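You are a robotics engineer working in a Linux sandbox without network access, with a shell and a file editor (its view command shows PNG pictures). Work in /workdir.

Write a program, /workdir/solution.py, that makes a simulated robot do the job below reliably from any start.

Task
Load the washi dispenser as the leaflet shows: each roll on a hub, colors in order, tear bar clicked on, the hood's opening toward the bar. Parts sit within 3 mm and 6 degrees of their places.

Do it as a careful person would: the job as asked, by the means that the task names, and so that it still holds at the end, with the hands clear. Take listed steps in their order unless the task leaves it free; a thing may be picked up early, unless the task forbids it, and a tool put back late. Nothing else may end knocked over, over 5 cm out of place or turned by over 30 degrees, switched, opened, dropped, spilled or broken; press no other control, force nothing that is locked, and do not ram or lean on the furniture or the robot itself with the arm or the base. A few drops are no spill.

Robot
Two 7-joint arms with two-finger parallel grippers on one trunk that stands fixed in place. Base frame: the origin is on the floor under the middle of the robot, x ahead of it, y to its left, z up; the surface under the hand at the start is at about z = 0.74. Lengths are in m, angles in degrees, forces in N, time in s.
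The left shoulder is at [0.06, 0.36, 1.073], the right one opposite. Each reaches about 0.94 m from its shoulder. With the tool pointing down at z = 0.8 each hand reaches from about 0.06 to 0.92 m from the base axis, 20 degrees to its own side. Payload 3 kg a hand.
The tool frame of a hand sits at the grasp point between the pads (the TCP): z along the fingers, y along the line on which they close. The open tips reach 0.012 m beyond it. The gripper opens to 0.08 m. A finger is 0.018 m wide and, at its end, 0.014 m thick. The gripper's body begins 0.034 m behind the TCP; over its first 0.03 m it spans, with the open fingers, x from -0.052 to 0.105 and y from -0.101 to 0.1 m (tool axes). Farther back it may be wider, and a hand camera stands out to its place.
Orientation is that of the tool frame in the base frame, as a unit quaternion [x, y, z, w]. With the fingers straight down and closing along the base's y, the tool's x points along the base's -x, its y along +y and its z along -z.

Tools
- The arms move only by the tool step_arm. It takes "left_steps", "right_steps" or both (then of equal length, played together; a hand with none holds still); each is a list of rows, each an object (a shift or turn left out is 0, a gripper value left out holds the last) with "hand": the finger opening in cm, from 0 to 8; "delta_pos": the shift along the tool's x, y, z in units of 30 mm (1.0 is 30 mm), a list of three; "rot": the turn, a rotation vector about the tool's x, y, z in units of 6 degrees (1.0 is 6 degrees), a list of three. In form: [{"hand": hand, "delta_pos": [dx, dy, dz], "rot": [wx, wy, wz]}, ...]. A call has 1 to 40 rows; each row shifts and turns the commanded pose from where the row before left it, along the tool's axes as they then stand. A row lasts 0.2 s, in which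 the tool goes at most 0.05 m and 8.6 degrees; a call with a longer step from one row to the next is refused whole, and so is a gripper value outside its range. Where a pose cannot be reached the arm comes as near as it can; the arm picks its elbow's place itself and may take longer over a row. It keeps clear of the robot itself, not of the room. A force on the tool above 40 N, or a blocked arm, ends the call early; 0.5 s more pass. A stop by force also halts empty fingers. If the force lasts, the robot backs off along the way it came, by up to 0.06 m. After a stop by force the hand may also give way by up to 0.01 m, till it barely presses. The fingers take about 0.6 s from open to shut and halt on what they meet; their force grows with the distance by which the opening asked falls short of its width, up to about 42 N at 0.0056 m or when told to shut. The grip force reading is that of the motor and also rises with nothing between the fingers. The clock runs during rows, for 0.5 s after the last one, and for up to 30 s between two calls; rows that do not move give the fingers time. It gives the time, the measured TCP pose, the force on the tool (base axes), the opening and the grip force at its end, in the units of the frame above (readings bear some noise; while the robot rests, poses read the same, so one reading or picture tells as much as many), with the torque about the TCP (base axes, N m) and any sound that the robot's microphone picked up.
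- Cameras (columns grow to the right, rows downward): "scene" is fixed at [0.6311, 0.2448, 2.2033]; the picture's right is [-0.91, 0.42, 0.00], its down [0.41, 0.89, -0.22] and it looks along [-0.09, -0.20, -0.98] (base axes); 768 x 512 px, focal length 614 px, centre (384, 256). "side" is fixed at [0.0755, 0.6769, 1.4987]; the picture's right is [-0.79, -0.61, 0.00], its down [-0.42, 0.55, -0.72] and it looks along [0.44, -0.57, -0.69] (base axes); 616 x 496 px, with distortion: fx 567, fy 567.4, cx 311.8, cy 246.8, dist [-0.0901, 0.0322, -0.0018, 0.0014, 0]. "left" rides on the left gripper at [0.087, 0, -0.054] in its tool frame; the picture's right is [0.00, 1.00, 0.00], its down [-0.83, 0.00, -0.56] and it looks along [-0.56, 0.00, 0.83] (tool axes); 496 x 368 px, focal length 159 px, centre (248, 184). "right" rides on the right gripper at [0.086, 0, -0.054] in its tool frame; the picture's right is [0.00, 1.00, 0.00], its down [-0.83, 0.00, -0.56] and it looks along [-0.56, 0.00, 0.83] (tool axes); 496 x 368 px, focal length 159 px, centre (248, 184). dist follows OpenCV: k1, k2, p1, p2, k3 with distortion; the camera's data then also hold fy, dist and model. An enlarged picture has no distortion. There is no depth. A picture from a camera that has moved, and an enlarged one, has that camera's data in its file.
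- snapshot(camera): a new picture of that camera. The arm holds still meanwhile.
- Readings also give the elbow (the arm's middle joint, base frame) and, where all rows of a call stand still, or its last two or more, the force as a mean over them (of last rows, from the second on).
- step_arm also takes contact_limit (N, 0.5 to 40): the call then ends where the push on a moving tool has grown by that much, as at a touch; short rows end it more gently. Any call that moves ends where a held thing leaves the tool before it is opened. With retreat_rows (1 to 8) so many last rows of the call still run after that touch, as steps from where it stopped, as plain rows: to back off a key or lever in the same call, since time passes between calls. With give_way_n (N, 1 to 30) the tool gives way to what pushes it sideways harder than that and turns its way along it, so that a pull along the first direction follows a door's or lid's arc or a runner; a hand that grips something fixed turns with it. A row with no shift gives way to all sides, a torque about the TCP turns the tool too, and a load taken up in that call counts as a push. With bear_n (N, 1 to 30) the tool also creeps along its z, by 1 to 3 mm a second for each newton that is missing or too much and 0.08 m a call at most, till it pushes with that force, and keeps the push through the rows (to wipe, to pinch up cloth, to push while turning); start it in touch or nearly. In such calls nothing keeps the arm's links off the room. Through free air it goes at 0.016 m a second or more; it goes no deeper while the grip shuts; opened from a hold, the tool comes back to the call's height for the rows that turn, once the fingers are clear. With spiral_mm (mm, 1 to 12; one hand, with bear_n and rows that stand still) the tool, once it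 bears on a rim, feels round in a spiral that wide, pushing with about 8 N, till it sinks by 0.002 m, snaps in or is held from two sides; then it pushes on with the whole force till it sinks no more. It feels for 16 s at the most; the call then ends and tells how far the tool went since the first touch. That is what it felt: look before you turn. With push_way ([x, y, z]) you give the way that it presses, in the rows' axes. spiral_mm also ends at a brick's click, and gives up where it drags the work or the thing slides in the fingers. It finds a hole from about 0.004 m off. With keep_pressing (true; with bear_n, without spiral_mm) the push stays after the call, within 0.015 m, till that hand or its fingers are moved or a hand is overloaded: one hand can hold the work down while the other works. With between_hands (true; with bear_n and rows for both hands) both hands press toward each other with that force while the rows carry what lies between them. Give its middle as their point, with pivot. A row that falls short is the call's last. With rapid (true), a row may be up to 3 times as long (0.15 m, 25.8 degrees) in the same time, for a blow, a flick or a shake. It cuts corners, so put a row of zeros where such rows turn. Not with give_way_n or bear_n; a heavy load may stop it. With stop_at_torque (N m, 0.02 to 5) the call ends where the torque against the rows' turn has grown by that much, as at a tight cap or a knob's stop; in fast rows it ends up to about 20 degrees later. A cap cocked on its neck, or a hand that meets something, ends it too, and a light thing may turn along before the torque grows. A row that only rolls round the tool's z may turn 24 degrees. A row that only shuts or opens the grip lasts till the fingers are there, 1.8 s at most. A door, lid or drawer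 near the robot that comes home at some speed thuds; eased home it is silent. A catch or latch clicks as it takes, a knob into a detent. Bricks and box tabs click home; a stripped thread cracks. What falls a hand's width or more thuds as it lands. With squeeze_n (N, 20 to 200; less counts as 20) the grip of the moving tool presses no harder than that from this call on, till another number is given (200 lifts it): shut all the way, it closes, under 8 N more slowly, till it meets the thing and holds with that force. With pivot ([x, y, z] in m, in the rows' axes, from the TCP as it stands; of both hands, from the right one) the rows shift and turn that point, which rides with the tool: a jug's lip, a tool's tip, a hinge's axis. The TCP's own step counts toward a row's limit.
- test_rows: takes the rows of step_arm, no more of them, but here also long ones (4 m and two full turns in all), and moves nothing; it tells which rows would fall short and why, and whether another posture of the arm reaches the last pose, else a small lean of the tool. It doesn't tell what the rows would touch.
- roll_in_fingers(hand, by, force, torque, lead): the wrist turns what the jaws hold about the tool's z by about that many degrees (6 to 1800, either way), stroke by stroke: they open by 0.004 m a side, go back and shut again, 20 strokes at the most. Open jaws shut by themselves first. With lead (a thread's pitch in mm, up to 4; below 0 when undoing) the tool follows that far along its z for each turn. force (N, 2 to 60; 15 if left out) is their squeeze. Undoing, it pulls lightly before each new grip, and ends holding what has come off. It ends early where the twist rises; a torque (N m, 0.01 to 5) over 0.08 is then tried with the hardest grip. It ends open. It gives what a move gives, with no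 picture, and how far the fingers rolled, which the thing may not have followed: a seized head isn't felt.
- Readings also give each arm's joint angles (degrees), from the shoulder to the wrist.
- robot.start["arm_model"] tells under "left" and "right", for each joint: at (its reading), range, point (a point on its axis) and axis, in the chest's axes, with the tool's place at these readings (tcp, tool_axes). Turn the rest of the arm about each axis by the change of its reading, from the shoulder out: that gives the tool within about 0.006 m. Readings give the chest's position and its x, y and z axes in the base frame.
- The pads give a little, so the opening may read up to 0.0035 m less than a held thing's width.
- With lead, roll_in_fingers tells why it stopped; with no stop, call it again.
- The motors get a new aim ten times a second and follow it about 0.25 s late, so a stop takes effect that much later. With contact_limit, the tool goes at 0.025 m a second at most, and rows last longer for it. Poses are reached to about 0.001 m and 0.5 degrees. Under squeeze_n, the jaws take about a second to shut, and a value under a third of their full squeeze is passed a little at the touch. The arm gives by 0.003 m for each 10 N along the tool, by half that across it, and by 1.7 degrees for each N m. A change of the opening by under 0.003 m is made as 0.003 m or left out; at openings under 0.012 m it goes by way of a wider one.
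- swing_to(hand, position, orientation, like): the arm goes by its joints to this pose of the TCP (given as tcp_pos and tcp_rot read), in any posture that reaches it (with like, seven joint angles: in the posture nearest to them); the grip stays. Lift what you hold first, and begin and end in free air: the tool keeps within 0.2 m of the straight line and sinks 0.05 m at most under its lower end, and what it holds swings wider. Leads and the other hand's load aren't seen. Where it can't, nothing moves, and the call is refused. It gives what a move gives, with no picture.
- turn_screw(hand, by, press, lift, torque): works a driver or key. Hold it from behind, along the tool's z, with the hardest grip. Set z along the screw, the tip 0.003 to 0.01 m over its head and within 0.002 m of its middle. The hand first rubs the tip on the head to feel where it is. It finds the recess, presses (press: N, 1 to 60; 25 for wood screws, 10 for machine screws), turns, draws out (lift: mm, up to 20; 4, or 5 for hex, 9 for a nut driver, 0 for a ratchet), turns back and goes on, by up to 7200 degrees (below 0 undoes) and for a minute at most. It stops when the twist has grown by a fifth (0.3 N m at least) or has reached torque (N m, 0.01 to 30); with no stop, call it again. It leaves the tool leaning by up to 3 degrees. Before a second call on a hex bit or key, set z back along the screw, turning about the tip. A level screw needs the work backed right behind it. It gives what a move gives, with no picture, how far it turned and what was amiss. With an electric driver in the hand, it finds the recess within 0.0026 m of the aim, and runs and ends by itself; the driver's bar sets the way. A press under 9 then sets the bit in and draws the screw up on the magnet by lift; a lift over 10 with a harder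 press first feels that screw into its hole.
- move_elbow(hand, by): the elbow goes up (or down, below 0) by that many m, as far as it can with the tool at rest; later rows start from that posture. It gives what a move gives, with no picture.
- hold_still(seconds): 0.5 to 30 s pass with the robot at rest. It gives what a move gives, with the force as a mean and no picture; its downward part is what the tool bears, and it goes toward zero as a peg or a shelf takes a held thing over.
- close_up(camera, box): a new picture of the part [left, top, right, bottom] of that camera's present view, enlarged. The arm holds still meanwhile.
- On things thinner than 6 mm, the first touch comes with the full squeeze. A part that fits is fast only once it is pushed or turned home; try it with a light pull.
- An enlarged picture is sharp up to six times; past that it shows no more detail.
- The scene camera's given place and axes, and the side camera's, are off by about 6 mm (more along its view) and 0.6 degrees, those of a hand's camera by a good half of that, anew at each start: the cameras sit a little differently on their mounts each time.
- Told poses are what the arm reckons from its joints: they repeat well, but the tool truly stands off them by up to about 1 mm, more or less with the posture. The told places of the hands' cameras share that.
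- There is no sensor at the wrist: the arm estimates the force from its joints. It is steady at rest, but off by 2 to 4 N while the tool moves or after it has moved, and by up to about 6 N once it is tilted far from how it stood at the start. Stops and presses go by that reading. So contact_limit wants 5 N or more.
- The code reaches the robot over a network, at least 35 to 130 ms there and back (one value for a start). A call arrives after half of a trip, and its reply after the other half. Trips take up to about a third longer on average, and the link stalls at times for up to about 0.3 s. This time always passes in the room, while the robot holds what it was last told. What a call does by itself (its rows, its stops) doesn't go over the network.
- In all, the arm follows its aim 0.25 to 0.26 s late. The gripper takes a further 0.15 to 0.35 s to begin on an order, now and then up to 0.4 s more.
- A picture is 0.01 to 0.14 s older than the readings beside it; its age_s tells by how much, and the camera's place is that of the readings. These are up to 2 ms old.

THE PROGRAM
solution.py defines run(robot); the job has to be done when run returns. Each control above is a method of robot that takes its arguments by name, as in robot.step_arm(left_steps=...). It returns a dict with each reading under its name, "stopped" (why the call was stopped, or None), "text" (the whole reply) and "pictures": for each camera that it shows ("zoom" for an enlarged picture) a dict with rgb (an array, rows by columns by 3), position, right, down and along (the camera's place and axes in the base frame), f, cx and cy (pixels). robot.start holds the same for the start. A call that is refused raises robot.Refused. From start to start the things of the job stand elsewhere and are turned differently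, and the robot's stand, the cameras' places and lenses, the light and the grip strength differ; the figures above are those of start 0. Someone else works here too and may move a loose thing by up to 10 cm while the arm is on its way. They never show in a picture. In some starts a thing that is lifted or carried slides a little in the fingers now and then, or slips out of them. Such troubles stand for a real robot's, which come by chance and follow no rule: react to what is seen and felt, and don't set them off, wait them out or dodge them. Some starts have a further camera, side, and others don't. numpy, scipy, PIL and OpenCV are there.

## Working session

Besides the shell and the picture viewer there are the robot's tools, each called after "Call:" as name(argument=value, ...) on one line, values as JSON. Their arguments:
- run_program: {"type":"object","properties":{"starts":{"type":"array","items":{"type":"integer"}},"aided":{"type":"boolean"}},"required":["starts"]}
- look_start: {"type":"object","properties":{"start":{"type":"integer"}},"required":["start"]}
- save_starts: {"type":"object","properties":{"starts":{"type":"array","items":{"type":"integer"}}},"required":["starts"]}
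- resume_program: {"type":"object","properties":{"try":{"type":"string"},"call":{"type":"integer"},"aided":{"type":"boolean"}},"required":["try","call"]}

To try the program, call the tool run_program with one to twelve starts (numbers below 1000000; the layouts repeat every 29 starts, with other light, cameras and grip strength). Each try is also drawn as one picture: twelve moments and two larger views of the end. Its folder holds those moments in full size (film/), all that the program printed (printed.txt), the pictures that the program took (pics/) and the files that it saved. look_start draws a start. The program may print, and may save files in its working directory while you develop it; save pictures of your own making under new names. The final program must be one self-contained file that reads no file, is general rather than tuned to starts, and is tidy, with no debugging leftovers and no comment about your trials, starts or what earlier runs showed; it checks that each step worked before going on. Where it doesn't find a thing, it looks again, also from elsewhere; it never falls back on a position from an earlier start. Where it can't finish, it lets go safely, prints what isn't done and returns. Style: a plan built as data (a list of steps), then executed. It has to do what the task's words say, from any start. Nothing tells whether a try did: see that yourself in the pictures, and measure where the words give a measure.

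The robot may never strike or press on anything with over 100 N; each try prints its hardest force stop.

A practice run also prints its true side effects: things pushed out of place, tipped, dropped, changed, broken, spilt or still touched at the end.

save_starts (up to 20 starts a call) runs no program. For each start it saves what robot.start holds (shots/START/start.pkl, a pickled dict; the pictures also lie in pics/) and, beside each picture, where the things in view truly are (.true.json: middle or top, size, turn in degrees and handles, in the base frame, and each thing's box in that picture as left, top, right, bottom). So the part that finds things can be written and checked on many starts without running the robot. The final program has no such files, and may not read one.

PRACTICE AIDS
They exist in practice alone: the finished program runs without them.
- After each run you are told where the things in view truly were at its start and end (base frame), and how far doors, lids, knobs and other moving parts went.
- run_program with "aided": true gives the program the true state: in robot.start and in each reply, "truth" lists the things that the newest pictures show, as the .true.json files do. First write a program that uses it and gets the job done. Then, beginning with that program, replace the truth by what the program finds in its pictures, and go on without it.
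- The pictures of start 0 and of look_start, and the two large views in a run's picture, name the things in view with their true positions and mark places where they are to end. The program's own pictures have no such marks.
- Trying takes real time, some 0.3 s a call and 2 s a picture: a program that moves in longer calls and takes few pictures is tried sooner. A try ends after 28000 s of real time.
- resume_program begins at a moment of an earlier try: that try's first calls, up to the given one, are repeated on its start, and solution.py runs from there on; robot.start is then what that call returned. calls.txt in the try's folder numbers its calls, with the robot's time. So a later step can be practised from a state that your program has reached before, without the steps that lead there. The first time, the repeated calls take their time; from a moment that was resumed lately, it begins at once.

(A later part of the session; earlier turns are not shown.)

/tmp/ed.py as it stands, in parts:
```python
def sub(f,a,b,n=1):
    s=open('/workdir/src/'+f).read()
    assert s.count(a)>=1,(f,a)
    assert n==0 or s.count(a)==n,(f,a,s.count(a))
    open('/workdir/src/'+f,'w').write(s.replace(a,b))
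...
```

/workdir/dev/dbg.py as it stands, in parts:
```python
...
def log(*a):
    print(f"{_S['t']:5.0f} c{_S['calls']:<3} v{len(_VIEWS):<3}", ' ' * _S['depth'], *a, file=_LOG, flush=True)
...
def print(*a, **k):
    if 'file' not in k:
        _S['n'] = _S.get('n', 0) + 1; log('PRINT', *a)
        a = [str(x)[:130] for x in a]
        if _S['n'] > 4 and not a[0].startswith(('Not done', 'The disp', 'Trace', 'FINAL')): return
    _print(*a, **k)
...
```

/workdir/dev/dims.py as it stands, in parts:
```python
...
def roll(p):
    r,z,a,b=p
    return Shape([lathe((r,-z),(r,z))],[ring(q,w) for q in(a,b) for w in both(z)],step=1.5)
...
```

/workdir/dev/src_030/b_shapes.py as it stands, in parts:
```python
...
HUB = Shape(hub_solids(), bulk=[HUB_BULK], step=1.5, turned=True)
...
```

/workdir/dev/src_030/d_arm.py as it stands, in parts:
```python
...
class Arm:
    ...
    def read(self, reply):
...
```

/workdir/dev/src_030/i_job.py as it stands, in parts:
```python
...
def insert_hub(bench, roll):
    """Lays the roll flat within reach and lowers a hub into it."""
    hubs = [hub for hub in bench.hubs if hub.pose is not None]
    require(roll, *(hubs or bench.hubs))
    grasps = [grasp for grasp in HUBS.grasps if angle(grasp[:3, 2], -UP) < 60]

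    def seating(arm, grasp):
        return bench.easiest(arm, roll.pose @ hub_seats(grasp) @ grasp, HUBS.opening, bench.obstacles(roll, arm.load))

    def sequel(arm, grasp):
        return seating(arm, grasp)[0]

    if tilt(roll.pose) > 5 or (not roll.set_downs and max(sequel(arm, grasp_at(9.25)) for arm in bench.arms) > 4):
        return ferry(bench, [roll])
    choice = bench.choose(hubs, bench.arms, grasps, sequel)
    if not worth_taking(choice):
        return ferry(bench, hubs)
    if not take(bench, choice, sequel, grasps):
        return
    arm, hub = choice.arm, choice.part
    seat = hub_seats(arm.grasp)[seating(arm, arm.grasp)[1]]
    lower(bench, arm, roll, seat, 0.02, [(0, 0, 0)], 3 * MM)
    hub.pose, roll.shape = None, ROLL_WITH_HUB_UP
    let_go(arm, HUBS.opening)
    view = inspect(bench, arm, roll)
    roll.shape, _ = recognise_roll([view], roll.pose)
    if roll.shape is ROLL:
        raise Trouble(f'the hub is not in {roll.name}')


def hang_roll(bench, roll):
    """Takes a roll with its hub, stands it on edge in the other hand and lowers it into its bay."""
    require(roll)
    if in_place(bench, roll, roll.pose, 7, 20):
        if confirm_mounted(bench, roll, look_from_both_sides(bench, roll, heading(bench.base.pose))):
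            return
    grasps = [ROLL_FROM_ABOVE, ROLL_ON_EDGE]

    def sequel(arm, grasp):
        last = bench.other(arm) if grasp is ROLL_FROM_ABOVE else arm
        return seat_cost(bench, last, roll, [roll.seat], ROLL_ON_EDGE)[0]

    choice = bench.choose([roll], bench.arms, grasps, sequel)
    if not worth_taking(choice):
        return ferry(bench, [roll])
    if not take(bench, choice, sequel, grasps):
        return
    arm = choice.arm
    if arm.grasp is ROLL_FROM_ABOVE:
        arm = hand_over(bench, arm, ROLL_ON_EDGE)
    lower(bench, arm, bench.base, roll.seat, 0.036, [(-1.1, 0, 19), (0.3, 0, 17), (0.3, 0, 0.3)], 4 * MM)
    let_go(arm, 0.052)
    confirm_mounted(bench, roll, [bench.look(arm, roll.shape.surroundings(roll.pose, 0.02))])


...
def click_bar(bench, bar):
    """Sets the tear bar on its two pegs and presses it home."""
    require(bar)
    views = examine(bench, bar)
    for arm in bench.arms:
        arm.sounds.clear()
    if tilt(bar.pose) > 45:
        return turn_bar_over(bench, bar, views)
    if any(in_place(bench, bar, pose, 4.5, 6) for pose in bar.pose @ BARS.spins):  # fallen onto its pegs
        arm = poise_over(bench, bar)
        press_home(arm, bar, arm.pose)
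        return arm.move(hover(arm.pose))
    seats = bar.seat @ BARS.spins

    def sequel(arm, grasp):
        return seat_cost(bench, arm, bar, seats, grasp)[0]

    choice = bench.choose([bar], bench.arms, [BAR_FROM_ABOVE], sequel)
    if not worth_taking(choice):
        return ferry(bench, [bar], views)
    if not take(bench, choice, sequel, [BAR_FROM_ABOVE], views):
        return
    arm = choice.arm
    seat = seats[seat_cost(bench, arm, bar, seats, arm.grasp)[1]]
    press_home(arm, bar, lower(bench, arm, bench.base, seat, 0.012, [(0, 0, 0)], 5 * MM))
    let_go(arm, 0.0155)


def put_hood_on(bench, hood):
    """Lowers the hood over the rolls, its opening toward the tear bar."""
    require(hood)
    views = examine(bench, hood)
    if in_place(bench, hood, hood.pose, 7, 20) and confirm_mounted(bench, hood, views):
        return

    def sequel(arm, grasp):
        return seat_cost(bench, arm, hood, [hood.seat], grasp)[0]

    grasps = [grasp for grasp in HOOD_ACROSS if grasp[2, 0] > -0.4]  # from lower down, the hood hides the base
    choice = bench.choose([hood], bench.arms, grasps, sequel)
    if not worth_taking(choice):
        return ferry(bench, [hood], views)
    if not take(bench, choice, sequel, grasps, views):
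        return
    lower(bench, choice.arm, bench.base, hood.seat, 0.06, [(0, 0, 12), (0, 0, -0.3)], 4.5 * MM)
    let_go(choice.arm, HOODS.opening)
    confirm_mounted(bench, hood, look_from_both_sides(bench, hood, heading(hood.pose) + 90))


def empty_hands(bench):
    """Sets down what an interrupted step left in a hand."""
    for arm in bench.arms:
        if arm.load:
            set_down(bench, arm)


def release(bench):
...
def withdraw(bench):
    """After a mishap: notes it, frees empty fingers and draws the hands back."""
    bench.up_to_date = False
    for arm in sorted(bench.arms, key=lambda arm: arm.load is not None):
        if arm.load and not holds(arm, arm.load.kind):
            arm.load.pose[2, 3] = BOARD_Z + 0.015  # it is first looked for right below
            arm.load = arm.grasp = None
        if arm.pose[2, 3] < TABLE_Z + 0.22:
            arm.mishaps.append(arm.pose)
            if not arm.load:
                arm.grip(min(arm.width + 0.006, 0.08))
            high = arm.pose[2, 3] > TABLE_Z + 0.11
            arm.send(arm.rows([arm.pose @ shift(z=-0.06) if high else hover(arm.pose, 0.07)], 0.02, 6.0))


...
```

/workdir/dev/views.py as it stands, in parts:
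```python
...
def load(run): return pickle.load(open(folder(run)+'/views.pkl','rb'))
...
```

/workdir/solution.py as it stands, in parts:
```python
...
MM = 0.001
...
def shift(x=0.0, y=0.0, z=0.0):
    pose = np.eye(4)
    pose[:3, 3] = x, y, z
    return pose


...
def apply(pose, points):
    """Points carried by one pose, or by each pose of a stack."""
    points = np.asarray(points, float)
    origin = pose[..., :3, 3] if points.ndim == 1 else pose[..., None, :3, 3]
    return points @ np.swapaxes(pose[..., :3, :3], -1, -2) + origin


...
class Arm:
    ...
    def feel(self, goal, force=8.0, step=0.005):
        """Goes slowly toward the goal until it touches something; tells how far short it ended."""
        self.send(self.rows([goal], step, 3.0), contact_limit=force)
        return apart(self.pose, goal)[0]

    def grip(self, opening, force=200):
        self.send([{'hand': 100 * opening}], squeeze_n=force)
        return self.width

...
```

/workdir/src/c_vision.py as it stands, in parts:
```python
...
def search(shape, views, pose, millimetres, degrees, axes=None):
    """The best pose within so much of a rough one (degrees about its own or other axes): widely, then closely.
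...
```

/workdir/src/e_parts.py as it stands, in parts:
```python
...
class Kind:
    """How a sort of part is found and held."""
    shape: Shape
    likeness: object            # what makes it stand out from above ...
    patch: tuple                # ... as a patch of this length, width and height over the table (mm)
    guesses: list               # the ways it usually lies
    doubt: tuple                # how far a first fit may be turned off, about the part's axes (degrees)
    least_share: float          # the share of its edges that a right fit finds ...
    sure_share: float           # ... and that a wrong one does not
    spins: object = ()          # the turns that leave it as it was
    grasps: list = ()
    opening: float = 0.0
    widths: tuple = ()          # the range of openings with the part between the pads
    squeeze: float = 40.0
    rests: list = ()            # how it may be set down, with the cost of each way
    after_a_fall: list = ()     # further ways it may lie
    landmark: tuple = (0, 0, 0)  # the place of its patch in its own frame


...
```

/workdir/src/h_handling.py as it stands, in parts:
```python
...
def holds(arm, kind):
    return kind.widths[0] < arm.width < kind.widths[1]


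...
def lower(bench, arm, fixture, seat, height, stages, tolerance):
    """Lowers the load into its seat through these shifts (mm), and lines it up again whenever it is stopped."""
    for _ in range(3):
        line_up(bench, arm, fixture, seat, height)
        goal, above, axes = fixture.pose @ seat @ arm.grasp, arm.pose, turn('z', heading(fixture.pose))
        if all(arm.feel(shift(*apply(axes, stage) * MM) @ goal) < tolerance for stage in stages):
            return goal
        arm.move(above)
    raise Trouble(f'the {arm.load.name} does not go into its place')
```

```bash
cd /workdir; f(){ sed -n "$2p" runs/$1/log.txt | grep -v -E "unwind|test_rows|^        |travel" | cut -c1-190; }; f 031_start121 215,400; cat dev/v.py
```

```text
  509 c385 v84    choose hub left cost 0.5 (0.481,-0.295,0.770) yaw-101 lean15
  513 c389 v84    feel short 0.5
  516 c391 v84    vantage (0,0,0)
  526 c396 v84     STOP stopped in row 12 (left hand): the held thing left the tool; the commanded pose is now the measured one
  526 c396 v84     SOUND heard: thud
  526 c396 v84    ! insert_hub the left arm did not get where it was sent (stopped in row 12 (left hand): the held thing left the tool; the commanded pose is now the measured one) HUB:0.76
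  526 c396 v84   PRINT put a hub into roll 4: the left arm did not get where it was sent (stopped in row 12 (left hand): the held thing left the tool; the commanded pose is now the measured 
  526 c396 v84   > withdraw
  537 c420 v102  survey 
  537 c420 v102  > insert_hub roll 4
  537 c420 v102   choose hub left cost 0.5 (0.622,-0.087,0.778) yaw-134 lean15
  562 c425 v103   inspect HUB:0.81 hub HUB (0.617,-0.092,0.763) t30 err(0.1,-0.3,-0.4) T30
  562 c425 v103   choose hub left cost 0.5 (0.622,-0.088,0.777) yaw-134 lean15
  567 c429 v103   feel short 0.4
  570 c431 v103   vantage (0,0,0)
  571 c433 v103    STOP stopped in row 3 (left hand): the held thing left the tool; the commanded pose is now the measured one
  571 c433 v103   ! insert_hub the left arm did not get where it was sent (stopped in row 3 (left hand): the held thing left the tool; the commanded pose is now the measured one) HUB:0.81
  571 c433 v103  PRINT put a hub into roll 4: the left arm did not get where it was sent (stopped in row 3 (left hand): the held thing left the tool; the commanded pose is now the measured o
  571 c433 v103  > withdraw
  583 c450 v114  survey 
  583 c450 v114  > insert_hub roll 4
  583 c450 v114   choose hub right cost 0.6 (0.485,-0.107,0.778) yaw112 lean16
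  601 c455 v115   inspect HUB:0.88 hub HUB (0.488,-0.114,0.762) t31 err(0.6,0.4,-0.6) T31
  601 c455 v115   choose hub right cost 0.6 (0.486,-0.107,0.777) yaw112 lean16
  604 c457 v115   feel short 1.4
  609 c462 v115   vantage (0,0,0)
  614 c465 v116   track ROLL:0.75 roll 4 ROLL (0.671,0.000,0.757) t0 err(1.3,0.3,-0.3) T0
  616 c468 v117   measure_load HUB:0.66 w33.5 held(1.4,-0.2,15.9) ax(-14,-0,-55) hub HUB (0.673,-0.000,0.804) t0 err(1.6,-0.2,-0.8) T0
  619 c472 v118   measure_load HUB:0.65 w33.5 held(1.6,-0.1,16.0) ax(-15,-0,-55) hub HUB (0.671,0.001,0.784) t1 err(1.4,-0.2,-0.7) T1
  622 c475 v118   feel short 1.0
  625 c478 v119   inspect ROLL_WITH_HUB_UP:0.60 roll 4 ROLL_WITH_HUB_UP (0.671,0.001,0.758) t1 err(0.7,0.3,0.5) T0
  625 c478 v119  > hang_roll roll 4
  625 c478 v119   choose roll 4 left cost 0.0 (0.671,0.001,0.770) yaw-102 lean1
  637 c484 v120   inspect ROLL_WITH_HUB_UP:0.59 roll 4 ROLL_WITH_HUB_UP (0.670,0.000,0.757) t1 err(0.4,-0.6,-0.3) T0
  637 c484 v120   choose roll 4 left cost 0.1 (0.670,0.000,0.770) yaw-102 lean1
  642 c486 v120   feel short 1.3
  646 c491 v120   > hand_over left
  649 c494 v121    measure_load ROLL_ON_HUB:0.64 w45.0 held(0.3,0.2,13.4) ax(0,-1,-57) roll 4 ROLL_ON_HUB (0.510,0.019,0.873) t45 err(0.3,-1.5,0.5) T45
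  660 c501 v122    feel short 0.6
  666 c507 v122   vantage (0,0,0)
  677 c513 v123   track BASE:0.50 base BASE (0.607,0.162,0.773) t0 y102.6 err(0.6,0.0,0.4) T0 Y102.0
  678 c516 v124   measure_load ROLL_ON_HUB:0.62 w44.6 held(-10.9,-0.4,2.8) ax(-57,0,0) roll 4 ROLL_ON_HUB (0.592,0.192,0.845) t90 err(1.2,0.5,-0.4) T90
  681 c519 v125   measure_load ROLL_ON_HUB:0.58 w44.6 held(-10.5,-0.6,3.0) ax(-57,0,0) roll 4 ROLL_ON_HUB (0.592,0.192,0.825) t90 err(0.9,-0.2,-0.4) T90
  685 c522 v125   feel short 0.8
  686 c523 v125   feel short 0.7
  687 c524 v125   feel short 0.4
  690 c527 v126    track BASE:0.58 base BASE (0.607,0.162,0.773) t0 y102.6 err(0.7,-0.0,0.4) T0 Y102.0
  690 c527 v126   confirm_mounted True BASE:0.58 ROLL_ON_HUB:0.56 wide washi roll (-0.1,0.2,-0.5) T90
  690 c527 v126  > insert_hub roll 5
  690 c527 v126   > ferry
  690 c527 v126    choose roll 5 left cost 0.6 (0.572,0.441,0.766) yaw-66 lean15
  703 c533 v127    inspect ROLL:0.79 roll 5 ROLL (0.571,0.443,0.757) t0 err(0.3,0.1,-0.1) T0
  703 c533 v127    choose roll 5 left cost 0.7 (0.572,0.442,0.766) yaw-65 lean15
  707 c536 v127    feel short 1.3
  712 c541 v127    > set_down left
  717 c544 v128     measure_load ROLL:0.76 w44.3 held(-1.0,-0.5,7.5) ax(15,0,-55) roll 5 ROLL (0.510,0.019,0.813) t0 err(0.7,-0.6,0.4) T0
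  720 c546 v128     feel short 1.0
  723 c549 v129     inspect ROLL:0.81 roll 5 ROLL (0.511,0.020,0.757) t0 err(0.6,-0.2,-0.0) T0
  723 c549 v129  > insert_hub roll 5
  723 c549 v129   choose hub left cost 0.7 (0.630,-0.080,0.778) yaw-136 lean15
  726 c552 v130    ! inspect the hub is not where it was HUB:0.14
  726 c552 v130   ! insert_hub the hub is not where it was HUB:0.14
  726 c552 v130  PRINT put a hub into roll 5: the hub is not where it was
  726 c552 v130  > withdraw
  739 c568 v140  survey 
  739 c568 v140  > insert_hub roll 5
  739 c568 v140   choose hub right cost 3.8 (0.653,-0.054,0.779) yaw-151 lean10
  761 c573 v141   inspect HUB:0.89 hub HUB (0.652,-0.058,0.763) t30 err(1.1,-0.2,-0.4) T30
  761 c573 v141   choose hub right cost 5.2 (0.655,-0.054,0.777) yaw-151 lean10
  765 c575 v141   feel short 1.0
  770 c580 v141   vantage (0,-20,0)
  780 c584 v142   track ROLL:0.72 roll 5 ROLL (0.511,0.021,0.757) t1 err(0.8,0.9,-0.3) T0
  782 c587 v143   measure_load HUB:0.77 w33.5 held(2.8,0.2,13.8) ax(30,1,-49) hub HUB (0.509,0.027,0.811) t2 err(1.0,0.6,-0.9) T3
  785 c591 v144   measure_load HUB:0.79 w33.5 held(3.3,-0.2,14.0) ax(30,1,-49) hub HUB (0.511,0.021,0.787) t1 err(0.7,0.3,-0.4) T1
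  790 c595 v144    STOP stopped in row 4 (right hand): the force on the tool changed by as much as was asked; the commanded pose now lies on the row's line, as far along as t
  790 c595 v144   feel short 4.6
  791 c596 v144   vantage (0,-20,0)
  793 c599 v145   track ROLL:0.89 roll 5 ROLL (0.511,0.021,0.757) t1 err(0.3,1.1,-0.4) T0
  795 c602 v146   measure_load HUB:0.78 w33.5 held(2.9,-0.0,14.3) ax(30,2,-49) hub HUB (0.512,0.021,0.806) t1 err(1.0,0.3,-0.9) T1
  798 c606 v147   measure_load HUB:0.77 w33.5 held(3.0,-0.2,13.9) ax(30,1,-49) hub HUB (0.511,0.022,0.787) t1 err(0.7,-0.1,-0.7) T0
  803 c610 v147    STOP stopped in row 5 (right hand): the force on the tool changed by as much as was asked; the commanded pose now lies on the row's line, as far along as t
  803 c610 v147   feel short 5.0
  803 c611 v147   vantage (0,-20,0)
  806 c614 v148   track ROLL:0.90 roll 5 ROLL (0.512,0.021,0.757) t1 err(0.9,0.6,-0.3) T0
  808 c617 v149   measure_load HUB:0.78 w33.5 held(3.1,0.0,13.7) ax(30,2,-49) hub HUB (0.513,0.021,0.807) t0 err(0.7,1.1,-0.0) T1
  810 c621 v150   measure_load HUB:0.78 w33.5 held(3.4,-0.0,13.5) ax(30,1,-49) hub HUB (0.511,0.021,0.786) t1 err(0.4,0.3,-0.0) T0
  815 c625 v150    STOP stopped in row 4 (right hand): the force on the tool changed by as much as was asked; the commanded pose now lies on the row's line, as far along as t
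  815 c625 v150   feel short 5.1
  816 c626 v150   ! insert_hub the hub does not go into its place HUB:0.78
  816 c626 v150  PRINT put a hub into roll 5: the hub does not go into its place
  816 c626 v150  > withdraw
  817 c627 v150  > empty_hands
  817 c627 v150   > set_down right
  820 c629 v150     STOP stopped in row 9 (right hand): the held thing left the tool; the commanded pose is now the measured one
  820 c629 v150    ! set_down the right arm did not get where it was sent (stopped in row 9 (right hand): the held thing left the tool; the commanded pose is now the measured one) HUB:0.78
  820 c629 v150   ! empty_hands the right arm did not get where it was sent (stopped in row 9 (right hand): the held thing left the tool; the commanded pose is now the measured one) HUB:0.78
  820 c629 v150  PRINT empty the hands: the right arm did not get where it was sent (stopped in row 9 (right hand): the held thing left the tool; the commanded pose is now the measured one)
  820 c629 v150  > withdraw
  822 c630 v150  > empty_hands
  822 c630 v150   > set_down right
  824 c632 v150     ! measure_load the hub has left the fingers HUB:0.78
  828 c634 v150    feel short 0.4
  830 c637 v151     ! inspect the hub is not where it was HUB:0.13
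  830 c637 v151    ! set_down the hub is not where it was HUB:0.13
  830 c637 v151   ! empty_hands the hub is not where it was HUB:0.13
  830 c637 v151  PRINT empty the hands: the hub is not where it was
  830 c637 v151  > withdraw
  839 c653 v161  survey 
import sys; sys.path.insert(0,'/workdir/dev')
from views import *
items=[]
for a in sys.argv[1:]:
    run,idx=a.split(':'); V=load(run)
    items+=[(run.split('start')[-1]+':'+i,V[int(i)-1]) for i in idx.split(',')]
show(items,cols=4 if len(items)>9 else 3,w=400 if len(items)>9 else 496)
```

```bash
cd /workdir; f(){ sed -n "$2p" runs/$1/log.txt | grep -v -E "unwind|test_rows|^        |travel" | cut -c1-170; }; f 031_start122 104,150; python dev/v.py 031_start122:92,93,94,95,97,100; grep -h calibrate_camera runs/031_start122/log.txt | cut -c1-200
python - <<'EOF'
import glob,re
tot={'hub':0,'roll':0};bad={'hub':[], 'roll':[]}
for f in sorted(glob.glob('/workdir/runs/0[23]*/log.txt')):
    if not re.search(r'/(026|027|028|030|031)_',f): continue
    L=[l for l in open(f).read().split('\n') if not re.search('unwind|test_rows|travel|STOP',l)]
    for i,l in enumerate(L):
        if 'feel short' in l and 'measure_load' in L[i-1] and 'measure_load' in L[i-2]:
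            k='hub' if ' hub HUB' in L[i-1] else 'roll' if ' roll ' in L[i-1] else None
            if not k: continue
            tot[k]+=1
            j=i
            while 'feel short' in L[j+1]: j+=1
            s=float(L[j].split()[-1])
            if s>(3 if k=='hub' else 4): bad[k].append((f.split('/')[-2],j-i,s,re.search(r'ax\S+',L[i-1]).group(0)))
print(tot)
for k in bad: print(k,*bad[k],sep='\n  ')
EOF
```

```text
  268 c230 v100  > empty_hands
  268 c230 v100   > set_down left
  272 c233 v101    measure_load ROLL_ON_HUB:0.63 w44.2 held(-9.8,-0.0,3.9) ax(-57,1,-6) roll 1 ROLL_ON_HUB (0.512,-0.075,0.828) t84 err(0.4,0.8,-0.2) T84
  277 c236 v101    feel short 0.6
  279 c239 v102    inspect ROLL_ON_HUB:0.62 roll 1 ROLL_ON_HUB (0.514,-0.076,0.771) t90 err(0.6,0.8,0.5) T90
  348 c313 v164  survey 
  348 c313 v164  > insert_hub roll 1
  348 c313 v164   > ferry
  348 c313 v164    choose roll 1 left cost 7.6 (0.507,-0.079,0.775) yaw-166 lean37
  380 c318 v165    inspect ROLL:0.49 roll 1 ROLL (0.513,-0.077,0.770) t88 err(0.1,0.4,-1.3) T90
  380 c318 v165    choose roll 1 left cost 7.0 (0.504,-0.079,0.775) yaw-165 lean43
  385 c322 v165    feel short 0.7
  388 c325 v165    > set_down left
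  395 c328 v166     measure_load ROLL:0.53 w43.9 held(4.3,-0.1,10.7) ax(-40,-1,-41) roll 1 ROLL (0.616,-0.134,0.823) t29 err(3.7,1.7,0.7) T148
  399 c330 v166     feel short 1.5
  401 c333 v167     inspect ROLL:0.83 roll 1 ROLL (0.608,-0.136,0.757) t0 err(0.5,1.2,0.3) T180
  401 c333 v167  > insert_hub roll 1
  401 c333 v167   choose hub right cost 0.0 (0.673,-0.193,0.781) yaw108 lean0
  415 c339 v168   inspect HUB:0.73 hub HUB (0.674,-0.194,0.764) t0 err(0.4,-0.8,0.8) T0
  415 c339 v168   choose hub right cost 0.0 (0.674,-0.194,0.780) yaw108 lean0
  420 c343 v168   feel short 0.9
  425 c348 v168   vantage (0,0,0)
   55 c39  v15   calibrate_camera left BASE:0.54 BASE:0.55 BASE:0.57 BASE:0.57 (0.6,-0.2,-5.5,-2.2,-1.8,-1.5) base BASE (0.614,0.026,0.773) t0 y-79.1 err(-0.6,1.0,0.4) T0 Y-79.0
   77 c53  v19   calibrate_camera right BASE:0.39 BASE:0.43 BASE:0.41 BASE:0.44 (-0.4,1.1,-2.0,-2.1,-0.7,-0.3) base BASE (0.615,0.025,0.773) t0 y-79.4 err(0.2,-0.4,0.4) T0 Y-79.0
{'hub': 267, 'roll': 263}
hub
  ('026_start80', 0, 6.6, 'ax(-31,-1,-48)')
  ('028_start89', 0, 5.6, 'ax(41,0,-40)')
  ('030_start107', 0, 4.4, 'ax(48,1,-31)')
  ('031_start121', 0, 4.6, 'ax(30,1,-49)')
  ('031_start121', 0, 5.0, 'ax(30,1,-49)')
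  ('031_start121', 0, 5.1, 'ax(30,1,-49)')
roll
  ('031_start122', 0, 5.8, 'ax(-57,0,-0)')
  ('031_start122', 0, 5.7, 'ax(-57,1,-4)')
  ('031_start122', 0, 6.3, 'ax(-57,1,-5)')
```

View /tmp/s.png

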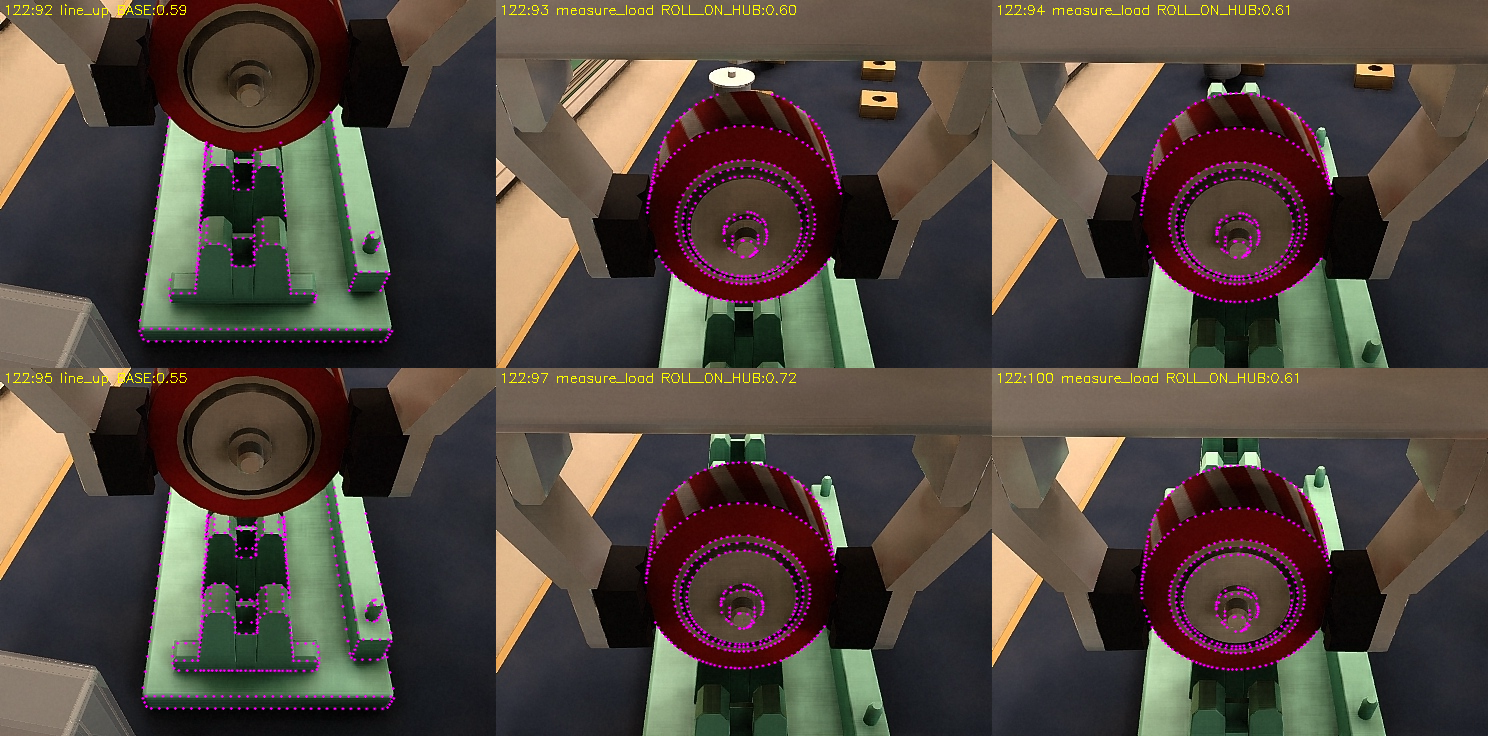

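```bash
cd /workdir; python dev/v.py 031_start122:89,90,91,101,102,165,166,167,168; sed -n 108,124p runs/031_start122/log.txt | cut -c1-150
```

```text
  277 c236 v101    feel short 0.6
  279 c239 v102    inspect ROLL_ON_HUB:0.62 roll 1 ROLL_ON_HUB (0.514,-0.076,0.771) t90 err(0.6,0.8,0.5) T90
  283 c241 v102   travel l (0.552,0.167,0.980) yaw45 lean0 J(56,4,-35,129,3,48,64)
  286 c243 v102   travel r (0.551,-0.194,0.980) yaw-45 lean0 J(-8,2,27,131,-1,47,65)
  322 c275 v132   travel r (0.582,-0.215,1.029) yaw-0 lean8 J(-11,6,26,116,-0,66,16)
  325 c277 v132   travel l (0.582,0.185,1.030) yaw-0 lean8 J(53,9,-37,114,9,67,12)
  345 c293 v146   travel l (0.531,0.286,1.000) yaw-60 lean0 J(48,-9,-39,138,-8,49,-46)
  348 c295 v146   travel r (0.531,-0.315,1.001) yaw60 lean0 J(-14,-8,19,138,3,49,-57)
  348 c313 v164  survey 
        base BASE (0.614,0.025,0.773) t0 y-79.0 err(-1.2,0.3,0.4) T0 Y-79.0
        roll 1 ROLL (0.516,-0.076,0.771) t97 err(3.3,0.7,-0.5) T90 h2
        roll 2 ROLL (0.455,0.197,0.757) t1 err(-0.6,0.7,0.1) T0 h21
        roll 3 ROLL (0.464,0.015,0.756) t1 err(-1.3,0.7,-1.1) T0 h44
        roll 4 ROLL (0.578,0.349,0.757) t0 err(-0.8,-0.0,0.2) T0 h113
        roll 5 ROLL (0.499,0.332,0.757) t0 err(-0.4,0.5,-0.2) T0 h-66
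        hood HOOD (0.667,0.232,0.784) t0 y90.8 err(-1.1,0.3,-0.7) T0 Y-89.0
        tear bar BAR (0.644,-0.323,0.759) t3 y56.5 err(0.8,-1.3,-2.6) T5 Y-122.0
```

View /tmp/s.png

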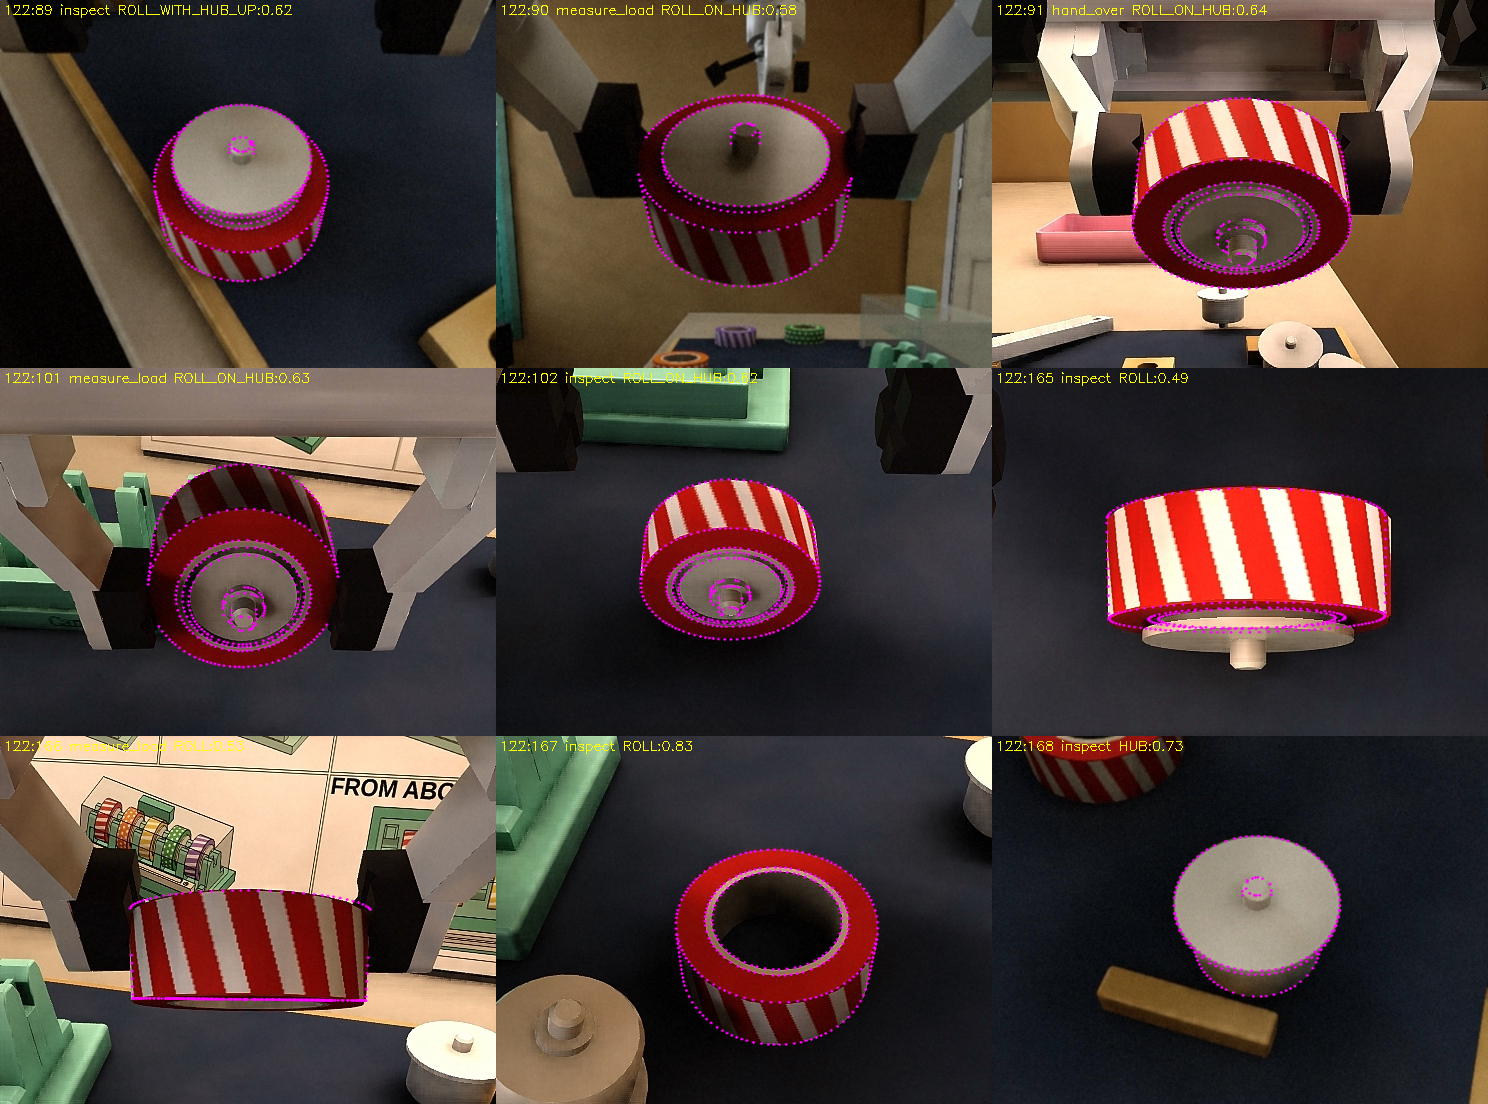

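```bash
cd /workdir; cat > /tmp/e2.py <<'EOF'
import sys; sys.path.insert(0,'/workdir/dev')
from ed import *
sub('h_handling.py', '''    """Lowers the load into its seat through these shifts (mm), and lines it up again whenever it is stopped."""
    for _ in range(3):
''', '''    """Lowers the load into its seat through these shifts (mm); once stopped, lines it up again and swerves more."""
    for swerve in 1, 1.5, 2:
''')
sub('h_handling.py', "        if all(arm.feel(shift(*apply(axes, stage) * MM) @ goal) < tolerance for stage in stages):",
 "        if all(arm.feel(shift(*apply(axes, [swerve * x, 0, z]) * MM) @ goal) < tolerance for x, z in stages):")
sub('h_handling.py', "through these shifts (mm); once stopped, lines it up again and swerves more.", "by these (x, z) stages in mm; if stopped, lines it up and swerves more.")
sub('i_job.py', "0.02, [(0, 0, 0)], 3 * MM)", "0.02, [(0, 0)], 3 * MM)")
sub('i_job.py', "    lower(bench, arm, bench.base, roll.seat, 0.036, [(-1.1, 0, 19), (0.3, 0, 17), (0.3, 0, 0.3)], 4 * MM)",
 "    past_the_post = [(-1.3, 27.5), (-1.3, 19)]  # the flange of the loose hub may stand out\n"
 "    lower(bench, arm, bench.base, roll.seat, 0.036, past_the_post + [(0.3, 17), (0.3, 0.3)], 4 * MM)")
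sub('i_job.py', "0.012, [(0, 0, 0)], 5 * MM)", "0.012, [(0, 0)], 5 * MM)")
sub('i_job.py', "[(0, 0, 12), (0, 0, -0.3)]", "[(0, 12), (0, -0.3)]")
sub('i_job.py', '''        if arm.load and not holds(arm, arm.load.kind):
''', '''        if arm.load:
            arm.grip(0, arm.load.kind.squeeze)
        if arm.load and not holds(arm, arm.load.kind):
''')
sub('e_parts.py', '''    shape: Shape
    likeness: object            # what makes it stand out from above ...
    patch: tuple                # ... as a patch of this length, width and height over the table (mm)
    guesses: list               # the ways it usually lies
    doubt: tuple                # how far a first fit may be turned off, about the part's axes (degrees)
    least_share: float          # the share of its edges that a right fit finds ...
    sure_share: float           # ... and that a wrong one does not
    spins: object = ()          # the turns that leave it as it was
    grasps: list = ()
    opening: float = 0.0
    widths: tuple = ()          # the range of openings with the part between the pads
    squeeze: float = 40.0
    rests: list = ()            # how it may be set down, with the cost of each way
    after_a_fall: list = ()     # further ways it may lie
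    landmark: tuple = (0, 0, 0)  # the place of its patch in its own frame
''', '''    shape: Shape
    likeness: object              # what makes it stand out from above ...
    patch: tuple                  # ... as a patch of this length, width and height over the table (mm)
    guesses: list                 # the ways it usually lies
    doubt: tuple                  # how far a first fit may be turned off, about the part's axes (degrees)
    least_share: float            # the share of its edges that a right fit finds ...
    sure_share: float             # ... and that a wrong one does not
    spins: object = ()            # the turns that leave it as it was
    grasps: list = ()
    opening: float = 0.0
    widths: tuple = ()            # the range of openings with the part between the pads
    squeeze: float = 40.0
    rests: list = ()              # how it may be set down, with the cost of each way
    after_a_fall: list = ()       # further ways it may lie
    landmark: tuple = (0, 0, 0)   # the place of its patch in its own frame
''')
EOF
python /tmp/e2.py; grep -n "Lowers the load" src/*; dev/build.sh final; awk 'length>120{print FILENAME":"FNR}' solution.py; python -m pyflakes solution.py 2>&1 | head; python - <<'EOF'
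import ast,re,collections
s=open('/workdir/solution.py').read(); t=ast.parse(s)
names=set()
for n in ast.walk(t):
    if isinstance(n,(ast.FunctionDef,ast.ClassDef)): names.add(n.name)
    if isinstance(n,ast.Name) and isinstance(n.ctx,ast.Store): names.add(n.id)
    if isinstance(n,ast.Attribute) and isinstance(n.ctx,ast.Store): names.add(n.attr)
    if isinstance(n,ast.arg): names.add(n.arg)
print([n for n in names if len(re.findall(r'\b'+n+r'\b',s))<2])
EOF
python - <<'EOF'
import glob,re,collections
c=collections.Counter();n=0
for f in sorted(glob.glob('/workdir/runs/0[23]*/log.txt')):
    if not re.search(r'/(02[0-8]|030|031)_',f): continue
    T=open(f).read()
    if 'DROPPED' in T: continue
    n+=1
    for m in re.findall(r'PRINT ([a-z ]+?)(?: \d)?(?: in its bay)?: [^\n]*left the (?:tool|fingers)',T): c[m]+=1
print(n,c)
EOF
```

```text
src/h_handling.py:273:    """Lowers the load into its seat by these (x, z) stages in mm; if stopped, lines it up and swerves more."""
2015 solution.py
python3.13: No module named pyflakes
['run', '__post_init__']
94 Counter({'put a hub into roll': 11, 'put the hood on': 7, 'click the tear bar on': 2, 'empty the hands': 1})
```

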